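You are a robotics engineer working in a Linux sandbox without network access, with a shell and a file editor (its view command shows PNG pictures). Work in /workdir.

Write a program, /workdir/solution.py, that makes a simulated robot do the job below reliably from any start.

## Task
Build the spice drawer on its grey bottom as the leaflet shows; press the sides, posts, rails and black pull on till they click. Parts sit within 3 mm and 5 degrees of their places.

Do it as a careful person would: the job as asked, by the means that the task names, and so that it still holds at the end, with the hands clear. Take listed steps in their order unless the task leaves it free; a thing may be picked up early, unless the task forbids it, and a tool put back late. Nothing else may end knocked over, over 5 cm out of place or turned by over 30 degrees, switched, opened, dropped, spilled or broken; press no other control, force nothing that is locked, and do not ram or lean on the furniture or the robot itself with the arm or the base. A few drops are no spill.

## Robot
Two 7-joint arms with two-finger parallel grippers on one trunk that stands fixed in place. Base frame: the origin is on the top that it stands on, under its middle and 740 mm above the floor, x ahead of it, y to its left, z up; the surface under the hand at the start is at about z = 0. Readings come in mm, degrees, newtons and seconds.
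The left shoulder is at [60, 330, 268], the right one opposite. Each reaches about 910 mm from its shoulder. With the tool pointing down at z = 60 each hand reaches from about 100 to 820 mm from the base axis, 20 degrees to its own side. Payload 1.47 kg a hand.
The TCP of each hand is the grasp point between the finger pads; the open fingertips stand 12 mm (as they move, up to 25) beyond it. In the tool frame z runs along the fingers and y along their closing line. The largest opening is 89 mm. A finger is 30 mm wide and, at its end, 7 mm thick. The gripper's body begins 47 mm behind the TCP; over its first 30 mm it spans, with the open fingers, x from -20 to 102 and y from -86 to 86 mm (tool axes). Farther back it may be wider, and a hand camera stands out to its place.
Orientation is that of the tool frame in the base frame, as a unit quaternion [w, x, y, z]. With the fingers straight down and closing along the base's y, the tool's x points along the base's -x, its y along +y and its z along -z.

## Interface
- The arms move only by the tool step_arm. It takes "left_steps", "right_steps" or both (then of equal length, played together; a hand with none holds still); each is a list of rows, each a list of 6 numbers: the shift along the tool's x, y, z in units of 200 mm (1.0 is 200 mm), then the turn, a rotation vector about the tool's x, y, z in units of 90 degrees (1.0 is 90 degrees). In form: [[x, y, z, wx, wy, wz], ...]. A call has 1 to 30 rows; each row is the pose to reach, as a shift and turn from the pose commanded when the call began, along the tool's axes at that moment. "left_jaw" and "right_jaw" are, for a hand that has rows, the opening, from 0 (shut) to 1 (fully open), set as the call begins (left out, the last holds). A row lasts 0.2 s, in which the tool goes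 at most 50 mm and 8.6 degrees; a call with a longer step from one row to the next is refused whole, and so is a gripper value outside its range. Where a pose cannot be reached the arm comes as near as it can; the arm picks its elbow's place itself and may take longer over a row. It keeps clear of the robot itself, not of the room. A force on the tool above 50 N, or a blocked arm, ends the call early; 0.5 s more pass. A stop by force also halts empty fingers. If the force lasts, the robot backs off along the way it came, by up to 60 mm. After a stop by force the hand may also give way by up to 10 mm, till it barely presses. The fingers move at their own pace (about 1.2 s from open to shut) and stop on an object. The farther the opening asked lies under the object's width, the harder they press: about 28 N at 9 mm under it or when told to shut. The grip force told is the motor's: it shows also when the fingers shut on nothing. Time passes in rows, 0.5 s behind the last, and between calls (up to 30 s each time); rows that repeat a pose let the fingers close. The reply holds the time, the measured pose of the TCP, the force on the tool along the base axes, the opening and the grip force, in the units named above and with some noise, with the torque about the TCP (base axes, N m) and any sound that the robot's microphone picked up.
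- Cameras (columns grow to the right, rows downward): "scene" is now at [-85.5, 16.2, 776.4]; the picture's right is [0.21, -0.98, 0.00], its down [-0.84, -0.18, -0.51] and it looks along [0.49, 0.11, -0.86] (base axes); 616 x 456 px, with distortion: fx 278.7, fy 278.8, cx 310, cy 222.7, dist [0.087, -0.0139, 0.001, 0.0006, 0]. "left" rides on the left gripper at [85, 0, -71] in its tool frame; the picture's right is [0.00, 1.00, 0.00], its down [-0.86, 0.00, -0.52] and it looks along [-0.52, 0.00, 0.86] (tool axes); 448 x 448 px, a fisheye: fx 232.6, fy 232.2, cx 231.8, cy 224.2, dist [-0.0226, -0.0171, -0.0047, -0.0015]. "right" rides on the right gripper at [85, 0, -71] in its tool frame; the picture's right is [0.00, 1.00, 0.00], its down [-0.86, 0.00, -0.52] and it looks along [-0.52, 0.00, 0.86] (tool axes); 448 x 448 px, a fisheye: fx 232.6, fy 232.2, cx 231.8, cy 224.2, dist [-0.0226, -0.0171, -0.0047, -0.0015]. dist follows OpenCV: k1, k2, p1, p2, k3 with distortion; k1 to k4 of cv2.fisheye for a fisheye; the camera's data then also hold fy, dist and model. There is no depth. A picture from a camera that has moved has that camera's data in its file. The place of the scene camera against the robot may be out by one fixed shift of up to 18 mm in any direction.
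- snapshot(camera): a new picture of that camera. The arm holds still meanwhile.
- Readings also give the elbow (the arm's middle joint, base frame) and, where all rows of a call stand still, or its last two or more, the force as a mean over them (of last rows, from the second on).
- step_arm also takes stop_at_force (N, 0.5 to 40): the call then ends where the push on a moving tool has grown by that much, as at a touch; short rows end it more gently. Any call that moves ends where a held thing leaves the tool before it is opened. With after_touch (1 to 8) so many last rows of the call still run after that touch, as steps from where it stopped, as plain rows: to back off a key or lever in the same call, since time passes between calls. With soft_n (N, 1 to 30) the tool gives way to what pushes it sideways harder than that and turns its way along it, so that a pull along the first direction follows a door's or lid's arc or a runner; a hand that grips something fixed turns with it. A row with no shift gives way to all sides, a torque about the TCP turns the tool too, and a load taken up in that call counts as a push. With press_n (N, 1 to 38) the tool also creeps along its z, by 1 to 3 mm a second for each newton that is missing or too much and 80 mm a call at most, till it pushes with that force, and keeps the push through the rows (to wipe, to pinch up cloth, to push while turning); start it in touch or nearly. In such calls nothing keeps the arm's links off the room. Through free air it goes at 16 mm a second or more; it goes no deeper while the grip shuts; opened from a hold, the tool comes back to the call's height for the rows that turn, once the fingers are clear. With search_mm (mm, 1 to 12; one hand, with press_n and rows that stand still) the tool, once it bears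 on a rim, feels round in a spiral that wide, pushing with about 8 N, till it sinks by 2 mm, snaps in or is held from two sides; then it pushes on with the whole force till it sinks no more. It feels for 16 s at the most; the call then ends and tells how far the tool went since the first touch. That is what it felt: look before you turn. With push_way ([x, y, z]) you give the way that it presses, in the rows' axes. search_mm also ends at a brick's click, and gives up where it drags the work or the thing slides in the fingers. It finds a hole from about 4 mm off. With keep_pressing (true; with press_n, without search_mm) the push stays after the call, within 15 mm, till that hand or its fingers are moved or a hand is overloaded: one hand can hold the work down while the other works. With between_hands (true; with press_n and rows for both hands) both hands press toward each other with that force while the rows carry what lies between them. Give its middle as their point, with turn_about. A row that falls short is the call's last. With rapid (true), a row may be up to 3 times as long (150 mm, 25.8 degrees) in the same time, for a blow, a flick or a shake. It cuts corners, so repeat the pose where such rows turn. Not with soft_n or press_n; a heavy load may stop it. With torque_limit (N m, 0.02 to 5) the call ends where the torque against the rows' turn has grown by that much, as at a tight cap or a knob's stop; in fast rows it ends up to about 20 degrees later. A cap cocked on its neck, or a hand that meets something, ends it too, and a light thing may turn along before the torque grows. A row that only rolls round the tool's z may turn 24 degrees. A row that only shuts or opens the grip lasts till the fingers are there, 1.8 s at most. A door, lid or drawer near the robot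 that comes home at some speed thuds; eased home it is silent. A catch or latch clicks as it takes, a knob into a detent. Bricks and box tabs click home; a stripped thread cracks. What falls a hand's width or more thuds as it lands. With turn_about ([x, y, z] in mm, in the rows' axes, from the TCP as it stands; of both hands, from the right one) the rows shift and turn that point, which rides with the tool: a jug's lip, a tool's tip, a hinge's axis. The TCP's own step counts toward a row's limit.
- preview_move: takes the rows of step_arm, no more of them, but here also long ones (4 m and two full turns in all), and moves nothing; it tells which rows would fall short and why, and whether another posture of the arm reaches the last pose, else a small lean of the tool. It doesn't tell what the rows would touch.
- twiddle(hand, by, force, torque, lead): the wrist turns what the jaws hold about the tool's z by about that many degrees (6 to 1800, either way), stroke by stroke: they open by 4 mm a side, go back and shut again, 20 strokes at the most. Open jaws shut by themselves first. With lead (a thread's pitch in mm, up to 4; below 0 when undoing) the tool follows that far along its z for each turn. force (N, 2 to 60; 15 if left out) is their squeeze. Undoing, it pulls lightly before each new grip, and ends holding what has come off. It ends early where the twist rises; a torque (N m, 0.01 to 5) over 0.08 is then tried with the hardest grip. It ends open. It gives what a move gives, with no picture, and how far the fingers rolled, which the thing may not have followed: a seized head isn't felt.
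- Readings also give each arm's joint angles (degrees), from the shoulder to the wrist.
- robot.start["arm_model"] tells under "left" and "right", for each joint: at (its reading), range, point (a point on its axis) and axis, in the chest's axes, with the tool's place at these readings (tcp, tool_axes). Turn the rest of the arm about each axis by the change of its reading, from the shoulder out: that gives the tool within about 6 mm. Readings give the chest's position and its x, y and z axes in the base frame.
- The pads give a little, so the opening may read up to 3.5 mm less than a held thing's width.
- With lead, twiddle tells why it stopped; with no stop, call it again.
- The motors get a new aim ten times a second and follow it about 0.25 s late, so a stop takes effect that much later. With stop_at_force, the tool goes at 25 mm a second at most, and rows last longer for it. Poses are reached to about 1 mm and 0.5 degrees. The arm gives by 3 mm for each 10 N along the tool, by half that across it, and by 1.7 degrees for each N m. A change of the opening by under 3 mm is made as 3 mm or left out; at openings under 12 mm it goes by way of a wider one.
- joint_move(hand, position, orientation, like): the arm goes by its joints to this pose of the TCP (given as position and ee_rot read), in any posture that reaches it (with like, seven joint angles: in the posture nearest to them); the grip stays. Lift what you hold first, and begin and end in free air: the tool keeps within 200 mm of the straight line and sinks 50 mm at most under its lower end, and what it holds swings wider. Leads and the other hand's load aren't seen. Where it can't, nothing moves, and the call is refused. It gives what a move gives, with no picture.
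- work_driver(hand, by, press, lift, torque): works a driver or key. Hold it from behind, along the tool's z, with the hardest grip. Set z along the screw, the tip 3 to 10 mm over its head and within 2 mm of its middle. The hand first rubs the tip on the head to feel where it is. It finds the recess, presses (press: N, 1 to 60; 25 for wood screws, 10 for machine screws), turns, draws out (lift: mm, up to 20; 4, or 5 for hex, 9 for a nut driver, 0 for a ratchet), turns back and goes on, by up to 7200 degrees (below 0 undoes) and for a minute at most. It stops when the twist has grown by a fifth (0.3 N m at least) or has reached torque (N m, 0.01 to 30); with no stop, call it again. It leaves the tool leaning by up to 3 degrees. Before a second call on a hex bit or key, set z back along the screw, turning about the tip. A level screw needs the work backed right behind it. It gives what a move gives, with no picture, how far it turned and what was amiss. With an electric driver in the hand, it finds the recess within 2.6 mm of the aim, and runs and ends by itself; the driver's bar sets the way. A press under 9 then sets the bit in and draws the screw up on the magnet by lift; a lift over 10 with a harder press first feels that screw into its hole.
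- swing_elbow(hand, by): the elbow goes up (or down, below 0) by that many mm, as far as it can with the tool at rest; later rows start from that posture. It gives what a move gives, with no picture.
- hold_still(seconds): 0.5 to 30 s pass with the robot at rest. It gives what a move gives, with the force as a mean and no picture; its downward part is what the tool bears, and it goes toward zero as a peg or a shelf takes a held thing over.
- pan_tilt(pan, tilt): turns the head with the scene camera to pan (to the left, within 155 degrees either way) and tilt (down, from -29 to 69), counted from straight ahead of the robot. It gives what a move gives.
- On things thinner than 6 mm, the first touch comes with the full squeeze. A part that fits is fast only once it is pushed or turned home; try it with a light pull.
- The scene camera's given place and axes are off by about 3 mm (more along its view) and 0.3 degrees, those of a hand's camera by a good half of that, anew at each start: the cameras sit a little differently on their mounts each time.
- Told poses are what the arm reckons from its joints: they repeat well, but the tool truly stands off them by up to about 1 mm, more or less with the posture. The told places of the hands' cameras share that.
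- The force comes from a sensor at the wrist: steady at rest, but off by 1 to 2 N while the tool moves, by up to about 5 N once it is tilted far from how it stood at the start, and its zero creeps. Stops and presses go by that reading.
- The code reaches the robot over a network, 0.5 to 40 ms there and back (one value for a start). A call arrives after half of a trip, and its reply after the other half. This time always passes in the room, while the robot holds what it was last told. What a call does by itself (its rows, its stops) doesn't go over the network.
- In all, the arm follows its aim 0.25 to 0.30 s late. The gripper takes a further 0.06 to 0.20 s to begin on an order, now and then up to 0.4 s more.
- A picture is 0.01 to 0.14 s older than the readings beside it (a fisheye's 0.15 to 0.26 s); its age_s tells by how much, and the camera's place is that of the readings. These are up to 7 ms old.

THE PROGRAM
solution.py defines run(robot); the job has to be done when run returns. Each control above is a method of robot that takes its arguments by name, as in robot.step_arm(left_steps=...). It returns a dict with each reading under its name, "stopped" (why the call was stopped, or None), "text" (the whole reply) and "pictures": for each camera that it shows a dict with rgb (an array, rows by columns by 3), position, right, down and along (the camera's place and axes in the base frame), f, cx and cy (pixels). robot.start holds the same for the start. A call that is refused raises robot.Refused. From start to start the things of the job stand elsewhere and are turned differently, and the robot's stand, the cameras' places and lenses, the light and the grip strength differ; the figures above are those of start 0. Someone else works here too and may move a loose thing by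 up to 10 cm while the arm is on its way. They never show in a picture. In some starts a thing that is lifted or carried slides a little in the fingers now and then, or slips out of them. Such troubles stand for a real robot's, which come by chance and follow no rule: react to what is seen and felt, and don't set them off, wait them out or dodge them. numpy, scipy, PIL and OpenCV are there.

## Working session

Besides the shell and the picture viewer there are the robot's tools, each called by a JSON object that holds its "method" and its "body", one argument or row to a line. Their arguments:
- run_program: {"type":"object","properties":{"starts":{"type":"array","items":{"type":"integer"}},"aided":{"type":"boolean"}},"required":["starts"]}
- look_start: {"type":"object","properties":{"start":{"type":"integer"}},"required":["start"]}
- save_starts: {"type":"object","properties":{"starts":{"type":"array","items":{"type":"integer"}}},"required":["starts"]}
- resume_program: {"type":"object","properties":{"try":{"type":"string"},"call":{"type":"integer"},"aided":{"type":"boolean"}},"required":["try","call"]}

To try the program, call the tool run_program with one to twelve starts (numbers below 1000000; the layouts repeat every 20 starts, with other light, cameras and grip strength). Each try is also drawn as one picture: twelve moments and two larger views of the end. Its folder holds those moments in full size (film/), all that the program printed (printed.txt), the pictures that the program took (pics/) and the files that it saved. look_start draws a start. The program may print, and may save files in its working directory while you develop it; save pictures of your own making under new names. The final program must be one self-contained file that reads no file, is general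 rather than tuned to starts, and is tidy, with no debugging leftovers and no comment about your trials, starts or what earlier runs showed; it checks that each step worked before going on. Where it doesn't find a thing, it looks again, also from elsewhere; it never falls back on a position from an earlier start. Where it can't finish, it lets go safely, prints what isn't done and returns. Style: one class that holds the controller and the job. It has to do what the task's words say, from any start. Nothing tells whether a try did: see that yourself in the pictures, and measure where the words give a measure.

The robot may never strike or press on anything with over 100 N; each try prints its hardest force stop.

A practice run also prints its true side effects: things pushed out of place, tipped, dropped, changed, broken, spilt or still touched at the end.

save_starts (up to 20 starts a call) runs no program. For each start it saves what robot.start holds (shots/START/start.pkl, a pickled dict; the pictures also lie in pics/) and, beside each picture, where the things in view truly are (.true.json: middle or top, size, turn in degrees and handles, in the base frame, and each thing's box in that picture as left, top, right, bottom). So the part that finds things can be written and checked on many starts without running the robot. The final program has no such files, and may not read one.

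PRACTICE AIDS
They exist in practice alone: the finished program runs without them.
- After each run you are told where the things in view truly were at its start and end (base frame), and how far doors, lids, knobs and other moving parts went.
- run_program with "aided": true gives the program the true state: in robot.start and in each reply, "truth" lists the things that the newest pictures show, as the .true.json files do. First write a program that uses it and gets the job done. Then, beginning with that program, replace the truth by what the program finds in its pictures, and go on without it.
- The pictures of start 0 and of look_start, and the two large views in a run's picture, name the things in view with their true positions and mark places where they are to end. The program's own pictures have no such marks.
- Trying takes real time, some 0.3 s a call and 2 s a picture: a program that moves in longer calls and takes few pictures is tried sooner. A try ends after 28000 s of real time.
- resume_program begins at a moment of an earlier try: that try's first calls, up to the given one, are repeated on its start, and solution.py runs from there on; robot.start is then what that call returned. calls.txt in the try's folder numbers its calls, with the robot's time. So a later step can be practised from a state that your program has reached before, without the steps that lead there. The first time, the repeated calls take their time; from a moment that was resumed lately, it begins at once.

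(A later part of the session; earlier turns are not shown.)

```bash
cd /workdir; sed -n 1,480p dev/sol.py
```

```text
"""Builds the spice drawer from its kit, in the leaflet's order.

Parts are found by fitting their outlines to the hand cameras' pictures, and go in by feel.
Lengths are in mm, angles in degrees, forces in N. A part's frame sits in the middle of its top
face with x along it; the drawer's frame is that of its bottom, x to the back and y to the left.
"""
import contextlib
import itertools
import math
import re
from collections import namedtuple
from types import SimpleNamespace as Record

import cv2
import numpy as np
from numpy.linalg import inv, norm
from scipy.optimize import least_squares
from scipy.spatial.transform import Rotation


def pose(x=0.0, y=0.0, z=0.0, roll=0.0, pitch=0.0, yaw=0.0):
    T = np.eye(4)
    T[:3, :3] = Rotation.from_euler('xyz', [roll, pitch, yaw], degrees=True).as_matrix()
    T[:3, 3] = x, y, z
    return T


def figures(T):
    """The six numbers that pose() takes."""
    return np.r_[T[:3, 3], Rotation.from_matrix(T[:3, :3]).as_euler('xyz', degrees=True)]


def poses(shifts, spins):
    """A stack of poses, from rows of x, y, z and of roll, pitch, yaw."""
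    T = np.tile(np.eye(4), (len(spins), 1, 1))
    T[:, :3, :3], T[:, :3, 3] = Rotation.from_euler('xyz', spins, degrees=True).as_matrix(), shifts
    return T


def moved(T, points):
    return points @ np.swapaxes(T[..., :3, :3], -1, -2) + (T[:, None, :3, 3] if T.ndim == 3 else T[:3, 3])


def raised(T, by):
    return pose(z=by) @ T


def at_height(T, z):
    return raised(T, z - T[2, 3])


def turned(T, yaw):
    """T turned about the vertical through its own origin."""
    return pose(*T[:3, 3], yaw=yaw) @ pose(*-T[:3, 3]) @ T


def levelled(T):
    return pose(*figures(T) * [1, 1, 1, 0, 0, 1])


def line(A, B, step=49.0):
    """Poses from A to B, at most a step apart and turning no faster than a row may."""
    length, spin = norm(B[:3, 3] - A[:3, 3]), Rotation.from_matrix(A[:3, :3].T @ B[:3, :3]).as_rotvec()
    turn = 23 if length + norm(spin[:2]) < 1e-4 else 8.5
    count = max(1, math.ceil(max(length / step, np.degrees(norm(spin)) / turn)))
    path = []
    for share in np.arange(1, count + 1) / count:
        T = A + (B - A) * share
        T[:3, :3] = A[:3, :3] @ Rotation.from_rotvec(spin * share).as_matrix()
        path.append(T)
    return path


def stroke(a, b):
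    """An edge, cut into short strokes of seven points each."""
    a, b = np.array(a, float), np.array(b, float)
    length = norm(b - a)
    trim = (b - a) * min(1 / length, 0.25)
    return np.linspace(a + trim, b - trim, 7 * math.ceil(length / 10)).reshape(-1, 7, 3)


def uprights(spans, ys, z0, z1):
    return [stroke((x, y, z0), (x, y, z1)) for span in spans for x in span for y in ys]


def board(x0, x1, y0, y1, z=0.0, grooves=(), depth=0.0):
    """The edges of a board's top face, with grooves (from, to) in its y0 face."""
    cuts = [c for a, b in grooves for c in ((a, y0, z), (a, y0 + depth, z), (b, y0 + depth, z), (b, y0, z))]
    corners = [(x0, y0, z)] + cuts + [(x1, y0, z), (x1, y1, z), (x0, y1, z)]
    return [stroke(a, b) for a, b in zip(corners, corners[1:] + corners[:1])]


def block(x0, x1, y0, y1, z0, z1):
    return board(x0, x1, y0, y1, z0) + board(x0, x1, y0, y1, z1) + uprights([(x0, x1)], (y0, y1), z0, z1)


def ring(x, y, z, radius):
    angle = np.linspace(0, 2 * np.pi, 56, endpoint=False).reshape(8, 7)
    return [np.stack([x + radius * np.cos(angle), y + radius * np.sin(angle), z + 0 * angle], -1)]


def shape(top, *boxes, marks=(), rods=(), bulk=None, mirror=1, grey=True):
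    """What a part looks like. Its boxes (x0, x1, y0, y1, z0, z1) hide what lies behind them.

    Upright, it is found by the edges of its top. Lying anyhow, it is found by the edges of its bulk, by the marks
    that tell its faces apart and by the flanks of its rods (x, z0, z1, radius, weight). Lines of negative weight
    must not show: they run on beyond its ends. Its core is the middle of its bulk, with x along it.
    """
    flip = np.array([1, mirror, 1])
    bulk = np.reshape(bulk or boxes[0], (3, 2))
    slim = np.ptp(bulk, axis=1).argmax() == 2
    lines = [(edge, 0, 2) for edge in marks]
    if not slim:
        lines += [(edge, 0, 1) for edge in block(*bulk.ravel())]
        lines += [(stroke((x * 1.04, y, z), (x + np.sign(x) * 22, y, z)), 0, -2) for x, y, z in itertools.product(*bulk)]
    lines += [(stroke((x, 0, z0), (x, 0, z1)), side * radius, weight) for x, z0, z1, radius, weight in rods for side in (1, -1)]
    pieces = [(piece * flip, radius, weight) for edge, radius, weight in lines for piece in edge]
    strokes, radii, weights = map(np.array, zip(*pieces))
    ways, core = strokes[:, -1] - strokes[:, 0], pose(*bulk.mean(1), pitch=90 * slim)
    half = np.abs(np.ptp(bulk, axis=1) / 2 @ core[:3, :3])
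    hull = list(itertools.product(np.linspace(-1, 1, 1 + int(half[0] / 6) * 2), (-0.8, 0.8), (-0.9, 0.9)))
    return Record(strokes=np.concatenate(top) * flip, boxes=np.sort(np.reshape(boxes, (-1, 3, 2)) * flip[:, None]),
                  points=strokes[:, 3], ways=ways / norm(ways, axis=1, keepdims=True), radii=radii, weights=weights,
                  core=core, half=half, hull=moved(core, hull * half), grey=grey)


SLOTS = [(x - 3.3, x + 3.3) for x in (-58.5, 0, 58.5)]
NOTCHES = [(x - 3.4, x + 3.4) for x in (-56, 0, 56)]
GROOVES = [(-121.2, -112.8), (111.7, 124.3)]
POST_HOLES = ring(-85, 0, 0, 2.6) + ring(85, 0, 0, 2.6)
INNER_BOARD = (-120.5, 120.5, -26.7, -19.1, -95, -39)

BOTTOM = shape(board(-130, 130, -131, 131) + [r for x in (-90, 60) for y in (-124, 124) for r in ring(x, y, 0, 3.2)],
               (-130, 130, -131, 131, -16, 0))
LEFT_SIDE, RIGHT_SIDE = (
    shape(board(-130, 130, -7, 7, 0, GROOVES, 4) + POST_HOLES, (-130, 130, -7, 7, -56, 0), mirror=mirror,
          marks=POST_HOLES + uprights(GROOVES, [-7], -56, 0), rods=[(x, -57, -65, 2.7, 4) for x in (-90, 60)])
    for mirror in (1, -1))
BACK = shape(board(-120.5, 120.5, -6, 6, 0, SLOTS, 3) + uprights(SLOTS, [-6], 0, -40), (-120.5, 120.5, -6, 6, -56, 0),
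             marks=uprights(SLOTS, [-6], -56, 0))
FRONT = shape(board(-145, -60.5, -9, 9) + board(60.5, 145, -9, 9) + [stroke((-60, y, -2.5), (60, y, -2.5)) for y in (-9, 9)]
              + board(*INNER_BOARD[:4], -39, SLOTS, 3) + uprights(SLOTS, [-26.7], -39, -79),
              (-145, 145, -9, 9, -103, -2.5), (-145, -60.5, -9, 9, -3, 0), (60.5, 145, -9, 9, -3, 0), INNER_BOARD,
              marks=block(*INNER_BOARD) + uprights(SLOTS, [-26.7], -95, -39), bulk=(-145, 145, -9, 9, -103, 0), grey=False)
OAK = shape([edge for a, b in np.reshape([-115, *np.ravel(NOTCHES), 115], (4, 2)) for edge in board(a, b, -3, 3)],
            (-115, 115, -3, 3, -45, 0), marks=uprights(NOTCHES, (-3, 3), -22.5, 0), grey=False)
WALNUT = shape(board(-116.5, 116.5, -3, 3), (-116.5, 116.5, -3, 3, -45, 0),
               marks=uprights(SLOTS, (-3, 3), -45, -22.5), grey=False)
POST = shape(ring(0, 0, 0, 2.25) + ring(0, 0, -7, 5) + uprights([[0]], (-5, 5), -8, -32), (-3.5, 3.5, -3.5, 3.5, -32, -7),
             rods=[(0, z, z - 6, 4.4, 1 if -40 < z < 0 else -2) for z in (14, 8, -8, -14, -20, -26, -42, -48)]
             + [(0, z, z - 7, 2.2, 1) for z in (0, -33)], bulk=(-5, 5, -5, 5, -40, 0))
RAIL = shape(board(-105, 105, -6, 6), (-105, 105, -6, 6, -13, 0), marks=ring(-85, 0, -13, 2.6) + ring(85, 0, -13, 2.6))
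PULL = shape(board(-60, 60, -19, 19), (-60, 60, -19, 19, -14.5, 0),
             marks=[stroke((-60, y, -14.5), (60, y, -14.5)) for y in (-4.7, -2.2)])

# The table and the kit's board with its racks, the leaflet's stand, and spare places for parts, in the drawer's frame.
KIT = np.reshape([(-999, 999, -999, 999, -99, -31), (-183, 147, -479, 479, -31, -16), (-130, 130, -131, 131, -16, 0)]
                 + [(x - 19, x + 19, y - 19, y + 19, -16, -10) for x in (-122, 122) for y in (-122, 122)]
                 + [(-131, 96, y - 10, y + 10, -16, -4) for y in (-190, 190)] + [(-141, -38, -405, -388, -16, -4)]
                 + [(x - 8, x + 8, y0, y1, -16, -4) for x in (-112, 76) for y0, y1 in ((213, 327), (-372, -213), (404, 457))]
                 + [(x - 8.5, x + 8.5, y - 8.5, y + 8.5, -16, -4) for x, y in ((32, -405), (87, -405), (72, 365), (117, 365))]
                 + [(x - 9, x + 9, y - 6, y + 6, -16, -4) for x in (-153, 17) for y in (363, -452)], (-1, 3, 2))
LEAFLET = np.array([[(157, 450), (-320, 320), (-31, 10)]])
SPARE_HOLE = pose(42, -190, 28)
RAIL_REST = {'left': pose(-18, 252, 9), 'right': pose(-18, -252, 9)}

# The feet of the arms and of the head, in the base frame.
TRUNK = np.array([[(-20, 130), (y - 70, y + 70), (0, 200)] for y in (-330, 0, 330)])

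# Points on the outside of a finger, from the middle of its pad's end, and of the gripper's body and camera.
FINGER = np.array([(x, y, z) for x in range(-15, 16, 5)
                   for y, z in [(0, 0), (3.5, 0), (7, 0), (10, -6), (12.5, -12)] + list(np.linspace((12.5, -42), (48, -62), 8))])
BODY = np.array([(x, y, -47) for x in range(-24, 103, 6) for y in (-42, -21, 0, 21, 42)])

BOTTOM_TOP = 31.0
DOWN = pose(roll=180)
SIGN = {'left': 1, 'right': -1}
OTHER = {'left': 'right', 'right': 'left'}
SHOULDER = {hand: np.array([60, 330 * sign]) for hand, sign in SIGN.items()}
FULL_OPENING = 89.0
FINGERTIPS = 24.5
PAD_MIDDLE = 12.0
WRIST = 247.0
TRAVEL_HEIGHT = 185.0
STATION_POSTURE = [17, -10, 0, 149, 103, 79, 40]
USUAL_MISS = np.array([0.6, 0.6, 0.6, 0.3, 0.3, 0.3])
ENDS = np.array([-1, 1])
ZIGZAG = [(0, y) for y in (0.8, 1.6, 0.4, -0.6, -1.4, -2.2, -1, 0, 1, 2, 2.8, 1.6, 0.4, -0.8, -2, -3, -1.5, 0, 1.5)]
LENGTHWISE = [(x, 0) for x in (0.6, -0.6, 1.2, -1.2, 0.3, -0.3, 1.8, -1.8, 0.9, -0.9, 2.4, -2.4)]
RINGS = [(0, 0)] + [(r * math.cos(a), r * math.sin(a)) for r, n in ((1.4, 6), (2.7, 10)) for a in np.arange(n) * 2 * np.pi / n]

INSIDE = np.c_[np.linspace(-0.7, 0.7, 9), np.resize([0.4, 0, -0.4], 9), np.repeat([0.4, -0.4, 0], 3)]
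CHANCE = 0.3
RANDOM = np.random.default_rng(0)
SLANTS = np.array([(0, 0), (-0.2, 0), (0.2, 0), (-0.1, -0.08), (0.1, 0.08)])

Gate = namedtuple('Gate', 'height edge half rubs short', defaults=[0, 0, RINGS, 0])


def leaflet():
    """The parts in the order in which they go in.

    rack and seat are a part's places in the kit and in the drawer, both in the drawer's frame; grasp is
    the TCP's x and z on it; guides are the parts that it goes into; clicks are the x at which it is pressed on.
    At a gate it has to find its way into something: it is then height over its seat, and its leading edge,
    at z = edge, reaches half to either side. rubs are the offsets at which the way in is felt for, and short
    is how far one end can keep off its wall.
    """
    parts = []

    def add(name, form, hand, rack, seat, width, grasp, gates, guides, clicks=()):
        parts.append(Record(name=name, shape=form, hand=hand, rack=pose(*rack), seat=seat, width=width, grasp=grasp,
                            gates=gates, guides=guides, clicks=clicks, home=None, place=None, done=False))

    for hand, form in (('left', LEFT_SIDE), ('right', RIGHT_SIDE)):
        add(f'{hand} side', form, hand, (-18, 190 * SIGN[hand], 52), pose(0, 124 * SIGN[hand], 56), 14, (0, 0),
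            [Gate(9.5)], ['bottom'], [0, 130, -45, 45])
    add('back', BACK, 'right', (-18, -352, 40), pose(118, 0, 56, yaw=-90), 12, (0, -10),
        [Gate(56, -56, 120, ZIGZAG, 1.1)], ['side'])
    add('front', FRONT, 'left', (-18, 438, 91), pose(-139.9, 0, 95, yaw=90), 18, (0, -10),
        [Gate(56, -95, 120, ZIGZAG, 1.1)], ['side'])
    for n in range(3):
        add(f'oak divider {n + 1}', OAK, 'left', (-18, 232 + 40 * n, 29), pose(-0.4, 58.5 * (n - 1), 45), 6, (0, -8),
            [Gate(56, -45, 114, ZIGZAG, 0.9)], ['back', 'front'])
    walls_and_notches = [Gate(56, -45, 116, [(0, 0)] * 16, 3), Gate(45, -45, 58.5, LENGTHWISE), Gate(22.5, -22.5, 58.5, ZIGZAG)]
    for n in range(3):
        add(f'walnut divider {n + 1}', WALNUT, 'right', (-18, -232 - 40 * n, 29), pose(55.6 - 56 * n, 0, 45, yaw=-90),
            6, (29, -8), walls_and_notches, ['oak', 'side'])
    for n, (hand, x, y) in enumerate((('right', 32, -405), ('right', 87, -405), ('left', 72, 365), ('left', 117, 365))):
        add(f'post {n + 1}', POST, hand, (x, y, 28), pose(170 * (n % 2) - 85, 124 * SIGN[hand], 88), 10, (0, 0),
            [Gate(8)], [f'{hand} side'], [0])
    for hand, y in (('left', 363), ('right', -452)):
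        add(f'{hand} rail', RAIL, hand, (-68, y, 9), pose(0, 124 * SIGN[hand], 94), 12, (0, 4),
            [Gate(7)], [f'{hand} side'], [0])
    add('pull', PULL, 'right', (-88, -403, 8.3), pose(-146.9, 0, 95, yaw=-90), 38, (10, 4),
        [Gate(14.5, rubs=RINGS[:1] + LENGTHWISE[:4] + RINGS[1:])], ['front'], [0])
    return parts


def project(view, points, eye=None):
    eye = view.eye if eye is None else eye
    q = (points - eye[:3, 3]) @ eye[:3, :3]
    radius = np.hypot(q[..., 0], q[..., 1]) + 1e-9
    angle = np.arctan2(radius, q[..., 2])
    bent = angle * np.polyval(view.lens, np.minimum(angle, 1.2) ** 2)
    return q[..., :2] * (bent / radius)[..., None] * view.focal + view.centre


def cast(starts, ways, solids, margin=0.0):
    """How far along its way each ray first meets one of the solids (pose, boxes), these shrunk by the margin."""
    reach = np.inf
    for T, boxes in solids:
        start, way = (np.moveaxis(np.float32(v), -1, 0).copy() for v in (moved(inv(T), starts), ways @ T[:3, :3] + 1e-9))
        for box in np.float32(boxes + (margin, -margin)):
            a, b = (np.array([(box[k, end] - start[k]) / way[k] for k in range(3)]) for end in (0, 1))
            enter, leave = np.minimum(a, b).max(0), np.maximum(a, b).min(0)
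            reach = np.where((enter < leave) & (leave > 0), np.minimum(reach, enter), reach)
    return reach


def in_sight(view, points, solids):
    """Which points lie in the picture with neither the gripper nor one of the solids before them."""
    uv = project(view, points)
    size = view.image.shape[0]
    free = (norm(uv - view.centre, axis=-1) < 0.482 * size) & (uv[..., 1] < 0.78 * size) & (uv[..., 0] < size - 5)
    return free & (cast(points, view.eye[:3, 3] - points, solids + [view.fingers], 0.9) >= 1)


def colours(view, uv):
    flat = uv.reshape(-1, uv.shape[-2], 2).astype(np.float32)
    return cv2.remap(view.image, flat, None, cv2.INTER_CUBIC).reshape(*uv.shape[:-1], 3)


def sureness(slope, colour):
    """How surely a change of colour per pixel is an edge, from 0 to 1."""
    return slope ** 2 / (slope ** 2 + (2.5 + 0.025 * colour.mean(-1)) ** 2)


def edges_near(view, strokes, reach):
    """For each stroke: its pixel and normal, and the offsets and weights of the edges along that normal."""
    uv = project(view, strokes)
    along = np.gradient(uv, axis=1)
    normal = along[..., ::-1] * [1, -1] / (norm(along, axis=-1, keepdims=True) + 1e-9)
    steps = np.arange(-2 * reach - 2, 2 * reach + 3) / 2
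    profile = colours(view, uv[:, :, None] + normal[:, :, None] * steps[:, None]).mean(1)
    slope = norm(profile[:, 2:] - profile[:, :-2], axis=-1)
    a, b, c = slope[:, :-2], slope[:, 1:-1], slope[:, 2:]
    peak = (b > a) & (b >= c)
    offset = steps[2:-2] + np.where(peak, (c - a) / (4 * (2 * b - a - c) + 1e-9), 0)
    return uv[:, 3], normal[:, 3], offset, peak * sureness(b, profile[:, 2:-2])


def fit(view, strokes, T, span, slack, solids):
    """The pose near T that lays the strokes on the picture's edges, and the share of them that are there.

    For each of the six figures of a pose, span is how far to search and slack how far it is apt to be off.
    """
    slack = np.array(slack) + 1e-9
    strokes = strokes[in_sight(view, moved(T, strokes[:, ::3]), solids).all(1)]
    if len(strokes) < 5:
        return Record(pose=T, score=0.0)

    def rates(q, normal):
        uv = [project(view, moved(T @ pose(*q + d), strokes[:, 3])) for d in np.eye(7, 6) / 10]
        return 10 * ((uv[:6] - uv[6]) * normal).sum(-1).T

    q = np.zeros(6)
    if any(span):
        J = rates(q, edges_near(view, moved(T, strokes), 1)[1])
        reach = int(min(45, np.abs(J * span).sum(1).max() + 3))
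        offset, weight = edges_near(view, moved(T, strokes), reach)[2:]
        bins = np.arange(-2 * reach, 2 * reach + 1) / 2
        counts = np.minimum(np.ceil(np.percentile(np.abs(J), 97, axis=0) * span), 18).astype(int)
        grid = np.array(list(itertools.product(*[np.linspace(-s, s, 2 * n + 1) if n else [0] for s, n in zip(span, counts)])))
        total = -0.5 * ((grid / slack) ** 2).sum(1)
        for j, o, w in zip(J, offset, weight):
            total += np.interp(grid @ j, bins, (w * np.exp(-(bins[:, None] - o) ** 2 / 1.6)).max(1), 0, 0)
        q = grid[total.argmax()]
    for width in (1.2, 0.8, 0.6, 0.5):
        uv, normal, offset, weight = edges_near(view, moved(T @ pose(*q), strokes), 3)
        best = np.arange(len(uv)), (weight * np.exp(-offset ** 2 / 3)).argmax(1)
        offset, weight = offset[best], weight[best]
        J, step = rates(q, normal) * slack, np.zeros(6)
        for _ in range(4):
            trust = weight / (1 + ((offset - J @ step) / width) ** 2) ** 2 / 0.5 ** 2
            step = np.linalg.solve((J.T * trust) @ J + np.eye(6), (J.T * trust) @ offset - q / slack)
        q = q + step * slack
    hits = weight * np.exp(-(offset - J @ step) ** 2 / 1.5)
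    return Record(pose=T @ pose(*q), score=hits.mean(), hits=hits, strokes=strokes, trust=trust, normal=normal,
                  seen=uv + normal * offset[:, None])


def sweep(view, form, T, reach, yaws, cell):
    """Level poses within reach of T at which the picture shows something like the form's top, best first."""
    strokes = form.strokes[np.abs(form.strokes[..., 2]).max(1) < 3]
    inner = int(reach / cell)
    outer = inner + int(norm(strokes, axis=-1).max() / cell) + 2
    x, y = np.mgrid[-outer:outer + 1, -outer:outer + 1] * cell
    plane = np.stack([x, y, 0 * x], -1) + T[:3, 3]
    flat = cv2.GaussianBlur(colours(view, project(view, plane)), (0, 0), 0.8)
    free = in_sight(view, plane, [])
    dx, dy = np.gradient(flat, axis=(0, 1))
    maps = [free * sureness(0.6 * norm(dx * math.sin(a) - dy * math.cos(a), axis=-1), flat) for a in np.arange(12) * np.pi / 12]
    found = []
    for yaw in yaws:
        turn = turned(T, yaw)[:3, :3]
        total = 0
        for points in strokes @ turn.T:
            way = points[-1] - points[0]
            i, j = np.rint(points[3, :2] / cell).astype(int) + outer - inner
            total = total + maps[round(math.atan2(way[1], way[0]) * 12 / np.pi) % 12][i:i + 2 * inner + 1, j:j + 2 * inner + 1]
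        for i, j in np.argwhere((total == cv2.dilate(total, np.ones((5, 5)))) & (total > 0.8 * total.max())):
            found.append((total[i, j], pose((i - inner) * cell, (j - inner) * cell) @ turned(T, yaw)))
    return [T for _, T in sorted(found, key=lambda item: -item[0])[:8]]


def clutter(view, T):
    """How much of the bottom's face shows edges, if it lies at T."""
    x, y = np.mgrid[-114:115:3, -114:115:3]
    flat = colours(view, project(view, moved(T, np.stack([x, y, 0 * x], -1).reshape(-1, 3)).reshape(*x.shape, 3)))
    return sureness(np.hypot(*norm(np.gradient(flat, axis=(0, 1)), axis=-1)), flat).mean()


def survey(solids, drawer):
    """The relief: the heights of the known things on the table, in cells of 2 mm, with these grown sideways by so much."""
    x, y = np.mgrid[0:700:2, -700:900:2]
    heights = np.float32(200 - cast(np.stack([x, y, 0 * x + 200], -1), np.array([0, 0, -1]), solids))
    maps = {grown: cv2.dilate(heights, np.ones((grown + 1, grown + 1))) for grown in (0, 2, 4, 40)}
    maps[-2] = cv2.erode(heights, np.ones((3, 3)))
    return Record(maps=maps, middle=drawer[1, 3])


def clearance(relief, points, grown):
    """How high the lowest of the points is over the relief."""
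    i, j = np.rint(points[..., 0] / 2).astype(int), np.rint(points[..., 1] / 2 + 350).astype(int)
    return (points[..., 2] - relief.maps[grown][i.clip(0, 349), j.clip(0, 799)]).min(-1)


def mark_edges(view, solids, blind=()):
    """Gives the view the depth of the known solids, the edges that they do not explain, and where it is not grey."""
    eye, size = view.eye[:3, 3], len(view.image)
    flat = (np.mgrid[:size, :size].T - view.centre) / view.focal
    bent, angles = norm(flat, axis=-1) + 1e-9, np.linspace(0, 1.3, 99)
    angle = np.interp(bent, angles * np.polyval(view.lens, angles ** 2), angles)
    rays = np.dstack([flat * (np.sin(angle) / bent)[..., None], np.cos(angle)]) @ view.eye[:3, :3].T
    depth = np.float32(np.minimum(cast(eye, rays, solids), 999))
    free = in_sight(view, eye + 200 * rays, []) & (cast(eye, rays, blind) > depth)
    view.known = cv2.dilate(np.float32(np.abs(cv2.Laplacian(depth, -1)) > 0.002 * depth), np.ones((2, 2)))
    dx, dy = (cv2.Sobel(view.image, -1, a, 1 - a) for a in (1, 0))
    thin = (cv2.Canny(np.int16(dx), np.int16(dy), 14, 14, L2gradient=True) > 0) & free & (view.known == 0)
    weight = thin * sureness(np.hypot(norm(dx, axis=-1), norm(dy, axis=-1)) / 8, view.image)
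    turn = np.arctan2(2 * (dx * dy).sum(-1), (dx * dx - dy * dy).sum(-1))
    view.edges = [np.float16(weight * np.exp(-5 * (1 + np.cos(turn - k * np.pi / 6)))) for k in range(12)]
    view.depth = depth * free
    view.tinted = np.clip(5 * np.log((view.image[..., :2].max(-1) + 12) / (view.image[..., 2] + 12)) - 0.5, 0, 1)


def pixels(view, points):
    """The rows and columns at which the points appear in a marked view, and which of them nothing known hides."""
    u, v = np.moveaxis(np.rint(project(view, points)).astype(int).clip(0, len(view.depth) - 1), -1, 0)
    return v, u, norm(points - view.eye[:3, 3], axis=-1) < view.depth[v, u] + 4


def lookalikes(form, T):
    """The poses in which the part's bulk fills the same room as at T."""
    flips = [pose(roll=roll, yaw=yaw) for roll in range(0, 360, 90 if form is RAIL else 180) for yaw in (0, 180)]
    return np.array([T @ form.core @ flip @ inv(form.core) for flip in flips])


def blur_edges(view, width):
    """Gives a marked view the worth of an edge at each place and direction, which is nil where one shows by chance."""
    def soft(image):
        return cv2.GaussianBlur(np.float32(image), (0, 0), width)

    view.worth = np.float16(np.minimum([2.5 * width * soft(edges) for edges in view.edges], 1) - CHANCE * (1 - soft(view.known)))


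def evidence(form, views, T, every=1):
    """For each pose: how many more of the part's edge points show than would by chance, and how many are in sight."""
    points, ways, radii, weights = (a[::every] for a in (form.points, form.ways, form.radii, form.weights))
    axis, way = moved(T, points), ways @ np.swapaxes(T[:, :3, :3], 1, 2)
    total = count = 0
    for view in views:
        eye = view.eye[:3, 3]
        aside = np.cross(way, axis - eye)
        P = axis + aside * (radii / norm(aside, axis=-1))[..., None]
        along = project(view, P + way) - project(view, P)
        v, u, seen = pixels(view, P)
        hits = view.worth[np.rint(np.arctan2(along[..., 1], along[..., 0]) * 12 / np.pi).astype(int) % 12, v, u]
        if form is not POST:
            seen &= cast(points, (eye - axis) @ T[:, :3, :3], [(np.eye(4), form.boxes)], 0.5) > 1
        score = (seen * np.where(weights > 0, hits, np.maximum(hits, 0))) @ weights
        count = count + seen @ np.maximum(weights, 0)
        if form.grey:
            v, u, seen = pixels(view, moved(T @ form.core, INSIDE * form.half))
            score -= 0.8 * np.abs(score) * (seen * view.tinted[v, u]).sum(1) / (seen.sum(1) + 1)
        total = total + score
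    return total * every, count * every


def merit(form, views, relief, T, width):
    """The evidence, less for poses that float over the relief or sink into it."""
    every = min(int(width * 1.4), len(form.points) // 24) | 1
    score = np.concatenate([evidence(form, views, some, every)[0] for some in np.array_split(T, 1 + len(T) // 2000)])
    if relief:
        hull = moved(T, form.hull)
        off = np.maximum(-clearance(relief, hull, -2), clearance(relief, hull, 4))
        score -= 0.1 * np.abs(score) * np.clip(off - 2 - width, 0, 9)
    return score


def shake(form, views, relief, T, stages):
    """Improves the poses by random steps, in stages of (blur, poses kept, rounds); returns them best first, with their merits."""
    scale = np.r_[2.5, 1, 1, 57 / form.half[1:].max(), 57 / form.half[0], 57 / form.half[0]]
    for width, keep, rounds in stages:
        for view in views:
            blur_edges(view, width)
        score = merit(form, views, relief, T, width)
        best = np.argsort(-score)[:keep]
        T, score = T[best], score[best]
        for _ in range(rounds):
            tries = np.tile(T, (1 + 1500 // len(T), 1, 1))
            steps = RANDOM.normal(size=(len(tries), 6)) * scale * width * RANDOM.uniform(0, 1.6, (len(tries), 1))
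            steps *= RANDOM.random(steps.shape) < 0.6
            tries = tries @ form.core @ poses(steps[:, :3], steps[:, 3:]) @ inv(form.core)
            tries, scores = np.r_[T, tries], np.r_[score, merit(form, views, relief, tries, width)]
            best = scores.reshape(-1, len(T)).argmax(0) * len(T) + np.arange(len(T))
            T, score = tries[best], scores[best]
    return T[np.argsort(-score)], np.sort(score)[::-1]


def search_near(form, views, relief, guesses, heading, blurs=(1.5, 1)):
    """The best pose near the guesses or their lookalikes, and the share of the part's edges that show.

    Where the pictures cannot tell, the part is taken to point along the heading.
    """
    T = np.concatenate([lookalikes(form, guess) for guess in guesses])
    T, score = shake(form, views, relief, T, [(width, len(T), 10) for width in blurs])
    best = T[(score + 0.02 * np.abs(score) * (T[:, :3, 0] @ heading)).argmax()]
    total, count = evidence(form, views, best[None])
```

```bash
cd /workdir; sed -n 480,960p dev/sol.py
```

```text
    total, count = evidence(form, views, best[None])
    return Record(pose=best, share=total[0] / (count[0] + 10) + CHANCE)


def search_about(form, views, relief, spots):
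    """The likeliest poses of a part that rests on the relief somewhere about the spots."""
    count = 40000
    anyhow = RANDOM.uniform(-1, 1, (count, 3)) * (180, min(85, 2700 / form.half[0]), 180)
    square = RANDOM.integers(0, 4, (count, 3)) * (90, 0, 90) + RANDOM.normal(size=(count, 3)) * (0, 0, 15)
    T = poses(RANDOM.choice(spots, count) + RANDOM.normal(size=(count, 3)) * (60, 70, 0),
              np.where(RANDOM.random((count, 3)) < (0.4, 0.3, 0.4), anyhow, square)) @ inv(form.core)
    T[:, 2, 3] -= np.concatenate([clearance(relief, moved(some, form.hull), -2) for some in np.array_split(T, 20)])
    return list(shake(form, views, relief, T, ((6, 2000, 6), (4, 700, 6), (2.5, 150, 8), (1.5, 30, 8)))[0][:4])


def pinched(form, T):
    """The pose nearest to T, in a tool's frame, in which the part lies flat between the pads."""
    core = T @ form.core
    face = core[:3, 1 + np.abs(core[1, 1:3]).argmax()]
    core[:3, :3] = Rotation.from_rotvec(np.cross(face * np.sign(face[1]), (0, 1, 0))).as_matrix() @ core[:3, :3]
    core[1, 3] = 0
    return core @ inv(form.core)


def fingertips(opening):
    """How far the fingertips stand beyond the TCP."""
    return FINGERTIPS - 12.5 * (opening / FULL_OPENING) ** 2


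def cramp(hand, T):
    """By how much tool poses fold the arm too tightly or come too near the other arm."""
    def distance(shoulder, behind):
        return norm((T[..., :3, 3] - behind * T[..., :3, 2])[..., :2] - SHOULDER[shoulder], axis=-1)

    return np.maximum(0, np.maximum(228 - distance(hand, WRIST), 198 - distance(OTHER[hand], 100)))


def awkwardness(hand, T, openings, relief):
    """The cost of tool poses at these openings: for running into things, leaning, cramping the arm and leaving the kit."""
    points = [moved(T, BODY)]
    for opening, side in itertools.product(openings, (1, -1)):
        points.append(moved(T, (FINGER + np.c_[0 * opening, opening / 2, fingertips(opening)][:, None]) * (1, side, 1)))
    points = np.concatenate(points, 1)
    cost = sum(weight * np.clip(-clearance(relief, points, grown), 0, most)
               for grown, weight, most in ((0, 3, 30), (2, 1, 4), (4, 0.5, 4)))
    cost += np.degrees(np.arccos(-T[:, 2, 2].clip(-1, 1))) ** 2 / 250 + 2 * cramp(hand, T)
    cost += np.maximum(0, np.abs(T[:, 1, 3] - WRIST * T[:, 1, 2] - relief.middle) - 550)
    return cost + 999 * ((openings[0] > FULL_OPENING) | (T[:, 2, 2] > -0.5) | (T[:, 0, 0] < -0.5))


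def plan_grasp(part, place, relief, missed=()):
    """The best of many random grasps across a part that lies at that place.

    A good one keeps clear of other things, goes deep, is square to the part, near its middle and upright,
    and is not one that has missed before. A post is taken by one end, to leave the other free.
    """
    form, count = part.shape, 6000
    core, half, rod = form.core, form.half, form is POST
    if form is FRONT and place[2, 1] < -0.6:
        core, half = pose(0, -18, -67), np.array([120, 9, 28])

    def evenly(low, high):
        return RANDOM.uniform(low, high, count)

    def sometimes(limit):
        return evenly(-limit, limit) * (evenly(0, 1) < 0.6)

    face, flip, lean = RANDOM.integers(0, 4, count), RANDOM.integers(0, 2, count), np.abs(sometimes(22))
    skew, offset = (evenly(-45, 45), evenly(13, 17)) if rod else (sometimes(35), sometimes(0.4 * half[0]))
    slant = np.radians(np.abs(skew)) * (not rod)
    across, along = half[1 + face % 2], half[2 - face % 2]
    near = np.minimum(along, 8)
    width, spare, depth = 2 * (across * np.cos(slant) + near * np.sin(slant)), evenly(4, 22), evenly(3, 22)
    beyond = depth + across * np.sin(slant) - near * np.cos(slant) - fingertips(2 * across)
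    X, Y, Z = np.eye(3)[:, None]
    pivot = core @ poses(0, 90 * face[:, None] * X) @ poses((near - along)[:, None] * Z, 180 * flip[:, None] * Z)
    square = poses(offset[:, None] * X, -lean[:, None] * Y) @ poses(beyond[:, None] * Z, np.zeros((count, 3)))
    T = place @ pivot @ poses(0, skew[:, None] * X) @ square
    before = T @ poses(-(depth + 4)[:, None] * Z, np.zeros((count, 3)))
    cost = np.maximum(awkwardness(part.hand, T, (width + spare, 2 * across + 2), relief),
                      awkwardness(part.hand, before, [width + spare], relief))
    cost += 16 * np.exp((5 * rod - depth) / 5) + 12 * np.exp(-spare / 6) + 10 * slant + lean / 8 + flip
    cost += np.abs(offset) * (0.05 + form.half.prod() / 4e5)
    for M in missed:
        cost += 8 * np.exp(-norm(T[:, :3, 3] - M[:3, 3], axis=1) / 15 - norm(T[:, :3, :3] - M[:3, :3], axis=(1, 2)))
    best = cost.argmin()
    return Record(pose=T[best], before=before[best], opening=(width + spare)[best], width=2 * across[best], depth=depth[best],
                  lean=lean[best], slant=slant[best], grip=pivot[best] @ square[best], cost=cost[best])


def plan_drag(part, place, relief):
    """The best shift by which to drag a part to where it can be gripped, and the tool's pose with its tips on the part."""
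    hull, over = moved(place, part.shape.hull), (place @ part.shape.core)[:3, 3] + (0, 0, 99)
    lowest = clearance(relief, hull, -2) - 3
    shifts = [shift for shift in RANDOM.uniform(-1, 1, (24, 3)) * (20, 40, 0)
              if clearance(relief, hull + np.linspace(0, shift, 9)[:, None], -2).min() > lowest] or [np.zeros(3)]
    costs = [plan_grasp(part, pose(*shift) @ place, relief).cost + norm(shift) / 10 for shift in shifts]
    shift = shifts[np.argmin(costs)]
    top = over - (0, 0, cast(over[None], np.array([[0, 0, -1]]), [(place, part.shape.boxes)])[0])
    spins, aside = RANDOM.uniform(-1, 1, (4000, 3)) * (40, 20, 115), RANDOM.uniform(-12, 12, (4000, 1))
    T = poses(top, spins) @ DOWN @ poses(aside * (1, 0, 0) - (0, 0, FINGERTIPS), 0 * spins)
    cost = sum(awkwardness(part.hand, pose(*share * shift[:2], 3) @ T, [np.zeros(1)], relief) for share in (0, 1))
    cost += np.abs(aside[:, 0]) / 4
    return Record(pose=T[cost.argmin()], shift=shift, cost=min(costs) + cost.min() / 4)


class DrawerBuilder:
    """Drives the two arms and builds the drawer. A step that cannot be done raises RuntimeError."""

    def __init__(self, robot):
        self.robot = robot
        self.reply = robot.start
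        self.aim = {hand: self.tool(hand) for hand in SIGN}
        self.mount = {hand: np.eye(4) for hand in SIGN}
        self.sightings = {hand: [] for hand in SIGN}
        self.parts = leaflet()
        self.drawer = {}
        self.held = None
        self.rest = dict.fromkeys(SIGN, 0)
        self.heard = []

    # Moving

    def tool(self, hand):
        T = pose(*self.reply[f'{hand}_position'])
        T[:3, :3] = Rotation.from_quat(np.roll(self.reply[f'{hand}_ee_rot'], -1)).as_matrix()
        return T

    def settle(self, hand):
        """With the tool at rest in free air: takes its aim to be where it is, but for half of a small miss."""
        miss = figures(inv(self.aim[hand]) @ self.tool(hand))
        self.aim[hand] = self.aim[hand] @ pose(*miss - miss.clip(-USUAL_MISS, USUAL_MISS) / 2)

    def load(self, hand):
        """Force and torque on the tool, less what they were at rest."""
        force = self.reply.get(f'{hand}_mean force', self.reply[f'{hand}_force'])
        return np.r_[force, self.reply[f'{hand}_torque']] - self.rest[hand]

    def tare(self, hand):
        self.rest[hand] = self.rest[hand] + self.load(hand)

    def take(self, reply):
        self.reply = reply
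        self.heard += re.findall('snap|pop', str(reply.get('heard', '')))

    def joints(self):
        """How many joints are closed: they snap as they close and pop as they spring open."""
        return self.heard.count('snap') - self.heard.count('pop')

    def play(self, paths, jaws=None, **options):
        """Takes each hand along its poses; tells whether the way was gone to its end."""
        length = max(map(len, paths.values()))
        for start in range(0, length, 30):
            call = {f'{hand}_jaw': min(1.0, opening / FULL_OPENING) for hand, opening in (jaws or {}).items()}
            for hand, path in paths.items():
                rows = (path + path[-1:] * length)[start:min(start + 30, length)]
                steps = inv(self.aim[hand]) @ np.array(rows)
                turns = Rotation.from_matrix(steps[:, :3, :3]).as_rotvec(degrees=True)
                call[f'{hand}_steps'] = np.c_[steps[:, :3, 3] / 200, turns / 90].tolist()
                self.aim[hand] = rows[-1]
            self.take(self.robot.step_arm(**call, **options))
            if self.reply['stopped'] or 'out of reach' in self.reply['text']:
                self.aim.update({hand: self.tool(hand) for hand in paths})
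                return False
        return True

    def route(self, hand, *goals, step=49.0, hold=0):
        ends = (self.aim[hand],) + goals
        return [T for A, B in zip(ends, goals) for T in line(A, B, step)] + [ends[-1]] * hold

    def go(self, hand, *goals, step=49.0, hold=0, **options):
        return self.play({hand: self.route(hand, *goals, step=step, hold=hold)}, **options)

    def set_jaw(self, hand, opening):
        self.go(hand, hold=1, jaws={hand: opening})

    def unwind(self, hand, T):
        """Brings the arm to T in its plain posture, elbow up."""
        way = T[:2, 3] - SHOULDER[hand]
        azimuth = math.degrees(math.atan2(-SIGN[hand] * way[1], way[0]))
        roll = azimuth + SIGN[hand] * math.degrees(math.atan2(T[1, 0], T[0, 0]))
        self.swing(hand, T, [azimuth, -25, 0, 140, 0, 65, math.remainder(roll, 360)])

    def swing(self, hand, T, posture):
        self.take(self.robot.joint_move(hand=hand, position=T[:3, 3].tolist(), like=posture,
                                        orientation=np.roll(Rotation.from_matrix(T[:3, :3]).as_quat(), 1).tolist()))
        self.aim[hand] = self.tool(hand) if self.reply['stopped'] else T

    def parking(self, hand):
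        middle = self.drawer[hand][1, 3] if self.drawer else 0
        return pose(340, SIGN[hand] * max(420, SIGN[hand] * middle + 380), 280) @ DOWN

    def rise(self, hand, height):
        self.go(hand, at_height(self.aim[hand], max(height, self.aim[hand][2, 3])))

    def way_home(self, hand):
        return self.route(hand, at_height(self.aim[hand], max(TRAVEL_HEIGHT, self.aim[hand][2, 3])), self.parking(hand))

    def park(self, hand):
        """Gets the hand out of the way, by its joints if it cannot get there along a line."""
        if not self.play({hand: self.way_home(hand)}):
            self.unwind(hand, self.parking(hand))

    def straighten(self, hand):
        """Undoes the twist that the upper arm gathers as it works."""
        if abs(self.reply[f'{hand}_joint angles'][2]) > 45:
            self.play({hand: self.way_home(hand)})
            self.unwind(hand, self.parking(hand))

    def travel(self, hand, T, opening=None, height=TRAVEL_HEIGHT):
        """Goes up to height, over and down to T, while the other hand gets out of the way."""
        other = OTHER[hand]
        if abs(self.aim[other][1, 3] - T[1, 3]) < 250 or self.aim[other][2, 3] < 100:
            self.park(other)
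        over = at_height(T, max(height, T[2, 3]))
        paths = {hand: self.route(hand, at_height(self.aim[hand], max(height, self.aim[hand][2, 3])), over, T, hold=2)}
        if norm(self.aim[other][:3, 3] - self.parking(other)[:3, 3]) > 30:
            paths[other] = self.way_home(other)
        if not self.play(paths, None if opening is None else {hand: opening}):
            if self.held and not self.holding(self.held):
                return
            self.park(other)
            self.unwind(hand, raised(over, 50))
            if not self.go(hand, T, hold=2):
                raise RuntimeError(f'the {hand} hand cannot get to its place')
        self.settle(hand)

    # Seeing

    def look(self, hand):
        picture = self.robot.snapshot(camera=hand)['pictures'][hand]
        eye = pose(*picture['position'])
        eye[:3, :3] = Rotation.from_matrix(np.transpose([picture[k] for k in ('right', 'down', 'along')])).as_matrix()
        image = cv2.GaussianBlur(np.float32(picture['rgb']), (0, 0), 0.6)
        return Record(hand=hand, image=image, told=eye, eye=eye @ self.mount[hand],
                      focal=np.array([picture['f'], picture['fy']]), centre=np.array([picture['cx'], picture['cy']]),
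                      lens=np.r_[picture['dist'][::-1], 1], tool=self.tool(hand), fingers=self.fingers(hand))

    def fingers(self, hand):
        """The hand's fingers, as a solid."""
        pad = self.reply[f'{hand}_width'] / 2
        boxes = [(-x, x, side * (pad + 0.3), side * y, z0, z1) for side in (1, -1)
                 for x, y, z0, z1 in ((17, pad + 10, -40, 26), (19, pad + 19, -47, 8), (21, 86, -60, -22))]
        return self.tool(hand), np.sort(np.reshape(boxes, (-1, 3, 2)))

    def solids(self, hand, but=None):
        """Where the parts are, as far as they can hide something."""
        def place(part):
            if part is self.held:
                return self.tool(hand) @ inv(part.grip)
            return self.drawer[hand] @ part.seat if part.done else part.place

        return [(place(part), part.shape.boxes) for part in self.parts if part is not but]

    def find_bottom(self):
        for hand, x, y in (('left', 330, 100), ('right', 330, -130), ('left', 330, 330), ('left', 440, 60), ('right', 330, -360)):
            self.travel(hand, pose(x, y, 270) @ DOWN, FULL_OPENING)
            view = self.look(hand)
            fits = [fit(view, BOTTOM.strokes, T, (5, 5, 0, 0, 0, 2), (8, 8, 4, 0.3, 0.3, 3), [])
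                    for T in sweep(view, BOTTOM, pose(x + 20, y, BOTTOM_TOP), 240, range(-30, 31, 3), 3.0)]
            best = max(fits, key=lambda f: f.score - clutter(view, f.pose), default=Record(score=0))
            if best.score > 0.68 and clutter(view, best.pose) < 0.45 and len(best.strokes) > 0.6 * len(BOTTOM.strokes):
                self.drawer = dict.fromkeys(SIGN, at_height(levelled(best.pose), BOTTOM_TOP))
                return
        raise RuntimeError('the grey bottom is not to be seen')

    def calibrate(self, hand):
        """Finds how the camera sits on the hand, by looking at the bottom from two heights and both ways round.

        The arms do not quite agree on where things are, so each keeps its own place of the drawer.
        """
        drawer = self.drawer[hand]
        self.travel(hand, drawer @ pose(z=200) @ DOWN, FULL_OPENING)
        views = [self.look(hand)]
        low = drawer @ pose(z=120) @ DOWN
        for yaw in (-90, 90):
            self.go(hand, low, turned(low, yaw), hold=2)
            views.append(self.look(hand))
        self.go(hand, low)
        for reach in (7, 0):
            span = reach, reach, reach / 2, 0, 0, 0
            fits = [fit(view, BOTTOM.strokes, drawer, span, (5, 5, 4, 0.3, 0.3, 1), []) for view in views]
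            self.sightings[hand] = [(view, f, drawer, False) for view, f in zip(views, fits) if f.score > 0.5]
            if len(self.sightings[hand]) < len(views):
                raise RuntimeError(f'the {hand} camera does not make out the bottom')
            drawer = drawer @ self.solve_mount(hand)
        self.drawer[hand] = drawer

    def solve_mount(self, hand):
        """Sets the camera's mount to what explains its sightings best; returns the bottom's shift that goes with it."""
        def misses(x):
            errors = [x[:6] * [0.3, 0.3, 0.3, 8, 8, 8], x[9:]]
            for view, f, T, in_hand in self.sightings[hand]:
                T = T @ (pose(x[9], 0, x[10]) if in_hand else pose(x[6], x[7], yaw=x[8]))
                uv = project(view, moved(T, f.strokes[:, 3]), view.told @ pose(*x[:6]))
                errors.append(((uv - f.seen) * f.normal).sum(1) * np.sqrt(f.trust))
            return np.concatenate(errors)

        x = least_squares(misses, np.zeros(11), loss='soft_l1').x
        self.mount[hand] = pose(*x[:6])
        for view, *_ in self.sightings[hand]:
            view.eye = view.told @ self.mount[hand]
        return pose(x[6], x[7], yaw=x[8])

    def built(self, names=('',)):
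        """The edges of the bottom and of the parts that are in, as far as their names match."""
        pieces = [('bottom', BOTTOM.strokes)] + [(p.name, moved(p.seat, p.shape.strokes)) for p in self.parts if p.done]
        return np.concatenate([strokes for name, strokes in pieces if any(n in name for n in names)])

    def see_drawer(self, view, part):
        """Measures the drawer anew, and most closely the parts that the given one goes into."""
        solids = self.solids(view.hand)
        whole = fit(view, self.built(), self.drawer[view.hand], (3, 3, 0, 0, 0, 0.6), (2, 2, 0.6, 0.05, 0.05, 0.4), solids)
        if whole.score < 0.5:
            return None
        self.drawer[view.hand] = at_height(levelled(whole.pose), BOTTOM_TOP)
        close = fit(view, self.built(part.guides), whole.pose, [0] * 6, (0.4, 0.4, 0.1, 0, 0, 0.08), solids)
        return levelled((close if close.score > 0.5 else whole).pose @ part.seat)

    def calibrate_on(self, part):
        """A part between the pads shows where they are in the picture, which the bottom alone cannot."""
        view = self.look(part.hand)
        T = view.tool @ inv(part.grip)
        f = fit(view, part.shape.strokes, T, (2, 1.5, 0, 0, 0, 0), (1.5, 0.7, 0.3, 0, 0.1, 0.2), [(T, part.shape.boxes)])
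        if f.score > 0.6:
            self.sightings[view.hand].append((view, f, T, True))
            self.solve_mount(view.hand)

    def locate(self, part):
        """Looks for a part in its rack, from a second side if need be; tells whether it is there."""
        fits, spin = [], part.shape is not POST
        for x, z, yaw in ((0 if spin else -60, 70, 8), (-25, 95, -12)):
            self.travel(part.hand, turned(pose(x, 0, z) @ part.home @ part.grip, yaw), part.width + 16)
            view = self.look(part.hand)
            fits.append(fit(view, part.shape.strokes, part.home, (5, 3, 0, 0, 0, spin), (3, 2, 0.5, 0, 0, spin),
                            self.solids(part.hand, part) + [(part.home, part.shape.boxes)]))
            if fits[-1].score > 0.6:
                break
        best = max(fits, key=lambda f: f.score)
        if best.score > 0.45:
            part.home = part.place = levelled(best.pose)
        return best.score > 0.45

    # Handling

    def seat(self, part):
        return self.drawer[part.hand] @ part.seat

    def choose_grip(self, part):
        """The tool's pose on the part: upright, or leaning where the arm would else be cramped."""
        grips = [pose(part.grasp[0], 0, part.grasp[1] + 0.26 * abs(lean), pitch=lean) @ DOWN for lean in (0, 8, -8, 15, -15, 22)]
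        return min(grips, key=lambda G: cramp(part.hand, np.array([part.home, self.seat(part)]) @ G).max())

    def grip(self, part):
        """Brings the open fingers over the part in its rack and shuts them; tells whether they have got it.

        If that pulls the hand sideways, the rack is not quite where it seemed, and the hand gives way.
        """
        hand, T = part.hand, part.home @ part.grip
        if self.go(hand, T, step=5, stop_at_force=8):
            self.tare(hand)
            self.set_jaw(hand, 0)
        if not self.holding(part):
            self.set_jaw(hand, part.width + 16)
            self.go(hand, raised(T, 40))
            return False
        slip = (self.tool(hand) - T)[:3, 3] @ part.home[:3, :3]
        self.held, part.grip = part, pose(slip[0], 0, slip[2]) @ part.grip
        if norm(self.load(hand)[:2]) > 3:
            part.home = part.home @ pose(y=slip[1])
            self.go(hand, part.home @ part.grip)
        return True

    def pick(self, part):
        """Takes the part out of its rack."""
        hand = part.hand
        self.straighten(hand)
        part.grip = self.choose_grip(part)
        if not self.locate(part):
            return False
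        self.go(hand, raised(part.home @ part.grip, 27))
        if not self.grip(part):
            return False
        self.go(hand, raised(self.aim[hand], 16), step=8)
        if len(self.sightings[hand]) == 3 and self.holding(part):
            self.calibrate_on(part)
        return True

    def holding(self, part):
        return (2 if part.shape is POST else part.width - 2.5) < self.reply[f'{part.hand}_width'] < part.width + 2.5

    def safe_height(self, part):
        """The height at which the hand carries the part well clear of everything."""
        tops = [p.place[2, 3] for p in self.parts if p.done]
        return max(tops + [BOTTOM_TOP + 56]) + 35 - part.shape.boxes[:, 2].min() + part.grip[2, 3]

    def present(self, part, height):
        """Carries the part over its seat at that height and looks; returns the seat, or None if the part has slipped out."""
        hand = part.hand
        aside = 20 if min(part.seat[:2, 3]) < -100 else -20
        for shift, rise, yaw in ((aside, 26, 6), (-aside / 2, 45, -8), (aside, 80, 12)):
            rise += part.gates[0].height + 8 * (part.shape is FRONT)
            self.travel(hand, turned(raised(self.seat(part) @ pose(y=shift) @ part.grip, rise), yaw), height=height)
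            height = 0
            if not self.holding(part):
                return None
            seat = self.see_drawer(self.look(hand), part)
            if seat is not None:
                return seat
        raise RuntimeError('the drawer is not to be made out')

    def feel(self, part, seat, gate, ends):
        """Puts the two ends of the part's leading edge at these offsets from the gate; returns the forces on them."""
        hand = part.hand
        _, yaw, rise = np.degrees((ends[1] - ends[0]) / (2 * gate.half))
        edge = seat @ pose(*ends.mean(0) + (0, 0, gate.height + gate.edge), pitch=-rise, yaw=yaw)
        self.go(hand, edge @ pose(z=-gate.edge) @ part.grip)
        load = self.load(hand)
        torque = (1000 * load[3:] + np.cross(self.aim[hand][:3, 3] - edge[:3, 3], load[:3])) @ edge[:3, :3]
        return load[:3] @ edge[:3, :3] / 2 + np.outer((-1, 1), (0, torque[2], -torque[1])) / (2 * gate.half)

    def note_bearing(self, part, seat, gate, x):
        """The part bears on the gate's rim at x. If it seems to be elsewhere, it has turned or slid in the pads."""
        point = moved(inv(seat) @ self.tool(part.hand) @ inv(part.grip), np.array([x, 0, gate.edge]))
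        lever = x - part.grip[0, 3]
        share = (gate.height + gate.edge - point[2]) / (lever ** 2 + 50 ** 2)
        part.grip = part.grip @ pose(z=PAD_MIDDLE + share * 50 ** 2, pitch=-math.degrees(share * lever)) @ pose(z=-PAD_MIDDLE)

    def lower(self, part, seat, gate, ends, lead, creep=0):
        """Takes the lead ends 5 mm into the gate, rubbing them about on its rim for as long as they bear.

        The part gives way to what guides it. With each rub it also creeps endwise, till it meets a wall.
        """
        give = np.array([0.25, 0.2 + gate.half / 300, 0.15 + gate.half / 200])
        start, rubs, step = ends.mean(0), iter(gate.rubs), 2.2
        ends[lead, 1:] = start[1], -1.1
        while True:
            forces = self.feel(part, seat, gate, ends)
            _, across, up = forces[lead].sum(0)
            ends[:, 0] += give[0] * forces[:, 0].sum()
            ends[:, 1] += give[1] * (forces[:, 1] - forces[:, 1].clip(-0.25, 0.25))
            if up > max(0.7 / give[2], abs(across)):
                rub = next(rubs, None)
                if rub is None:
                    return False
                self.note_bearing(part, seat, gate, np.clip(forces[lead, 2] @ ENDS[lead] / up, -1, 1) * gate.half)
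                ends[:, 0] = start[0] + rub[0] if rub[0] else np.clip(ends[:, 0] + creep, -9, 9)
                ends[lead, 1:], step = (start[1] + rub[1], -1.1), 1.1
            elif ends[lead[0], 2] > -4.5:
                ends[lead, 2] -= step
            else:
                return True

    def feel_through(self, part, seat, gate, first):
        """Works the part past a gate; returns the seat as it was felt, or None if the way in was not found.

        Between two walls, the first end goes in short of its wall and is then slid toward it to make room for the other.
        """
        outward = ENDS[first]
        ends = np.array([[-outward * gate.short, 0, 6.0]] * 2)
        if not self.lower(part, seat, gate, ends, [first] if gate.short else [0, 1]):
            return None
        if gate.short:
            ends[:, 0] = outward * 0.1
            if not self.lower(part, seat, gate, ends, [1 - first], outward * 0.45):
                return None
            ends[:, 0] -= np.clip(ends[:, 0], *sorted((0, outward * 0.5)))
        return seat @ pose(*ends.mean(0)[:2], yaw=math.degrees(ENDS @ ends[:, 1] / (2 * gate.half)))

    def peck(self, part, seat, gate):
        """Presses the part down here and there till its chamfers find their way in; returns the seat as it was felt."""
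        hand, height = part.hand, 0
        for rub in gate.rubs:
            T = seat @ pose(*rub, gate.height) @ part.grip
            over = raised(T, 1.5 + np.clip(height, 0, 3))
            self.go(hand, at_height(self.aim[hand], max(over[2, 3], self.aim[hand][2, 3])), over)
            if norm(self.load(hand)[:3]) > 4 or not self.holding(part):
                break
            height = self.press(hand, T, 10, reach=0.75 * gate.height)
            if height < -min(0.62 * gate.height, 6.5):
                return pose(*(self.tool(hand) - seat @ part.grip)[:2, 3]) @ seat
```

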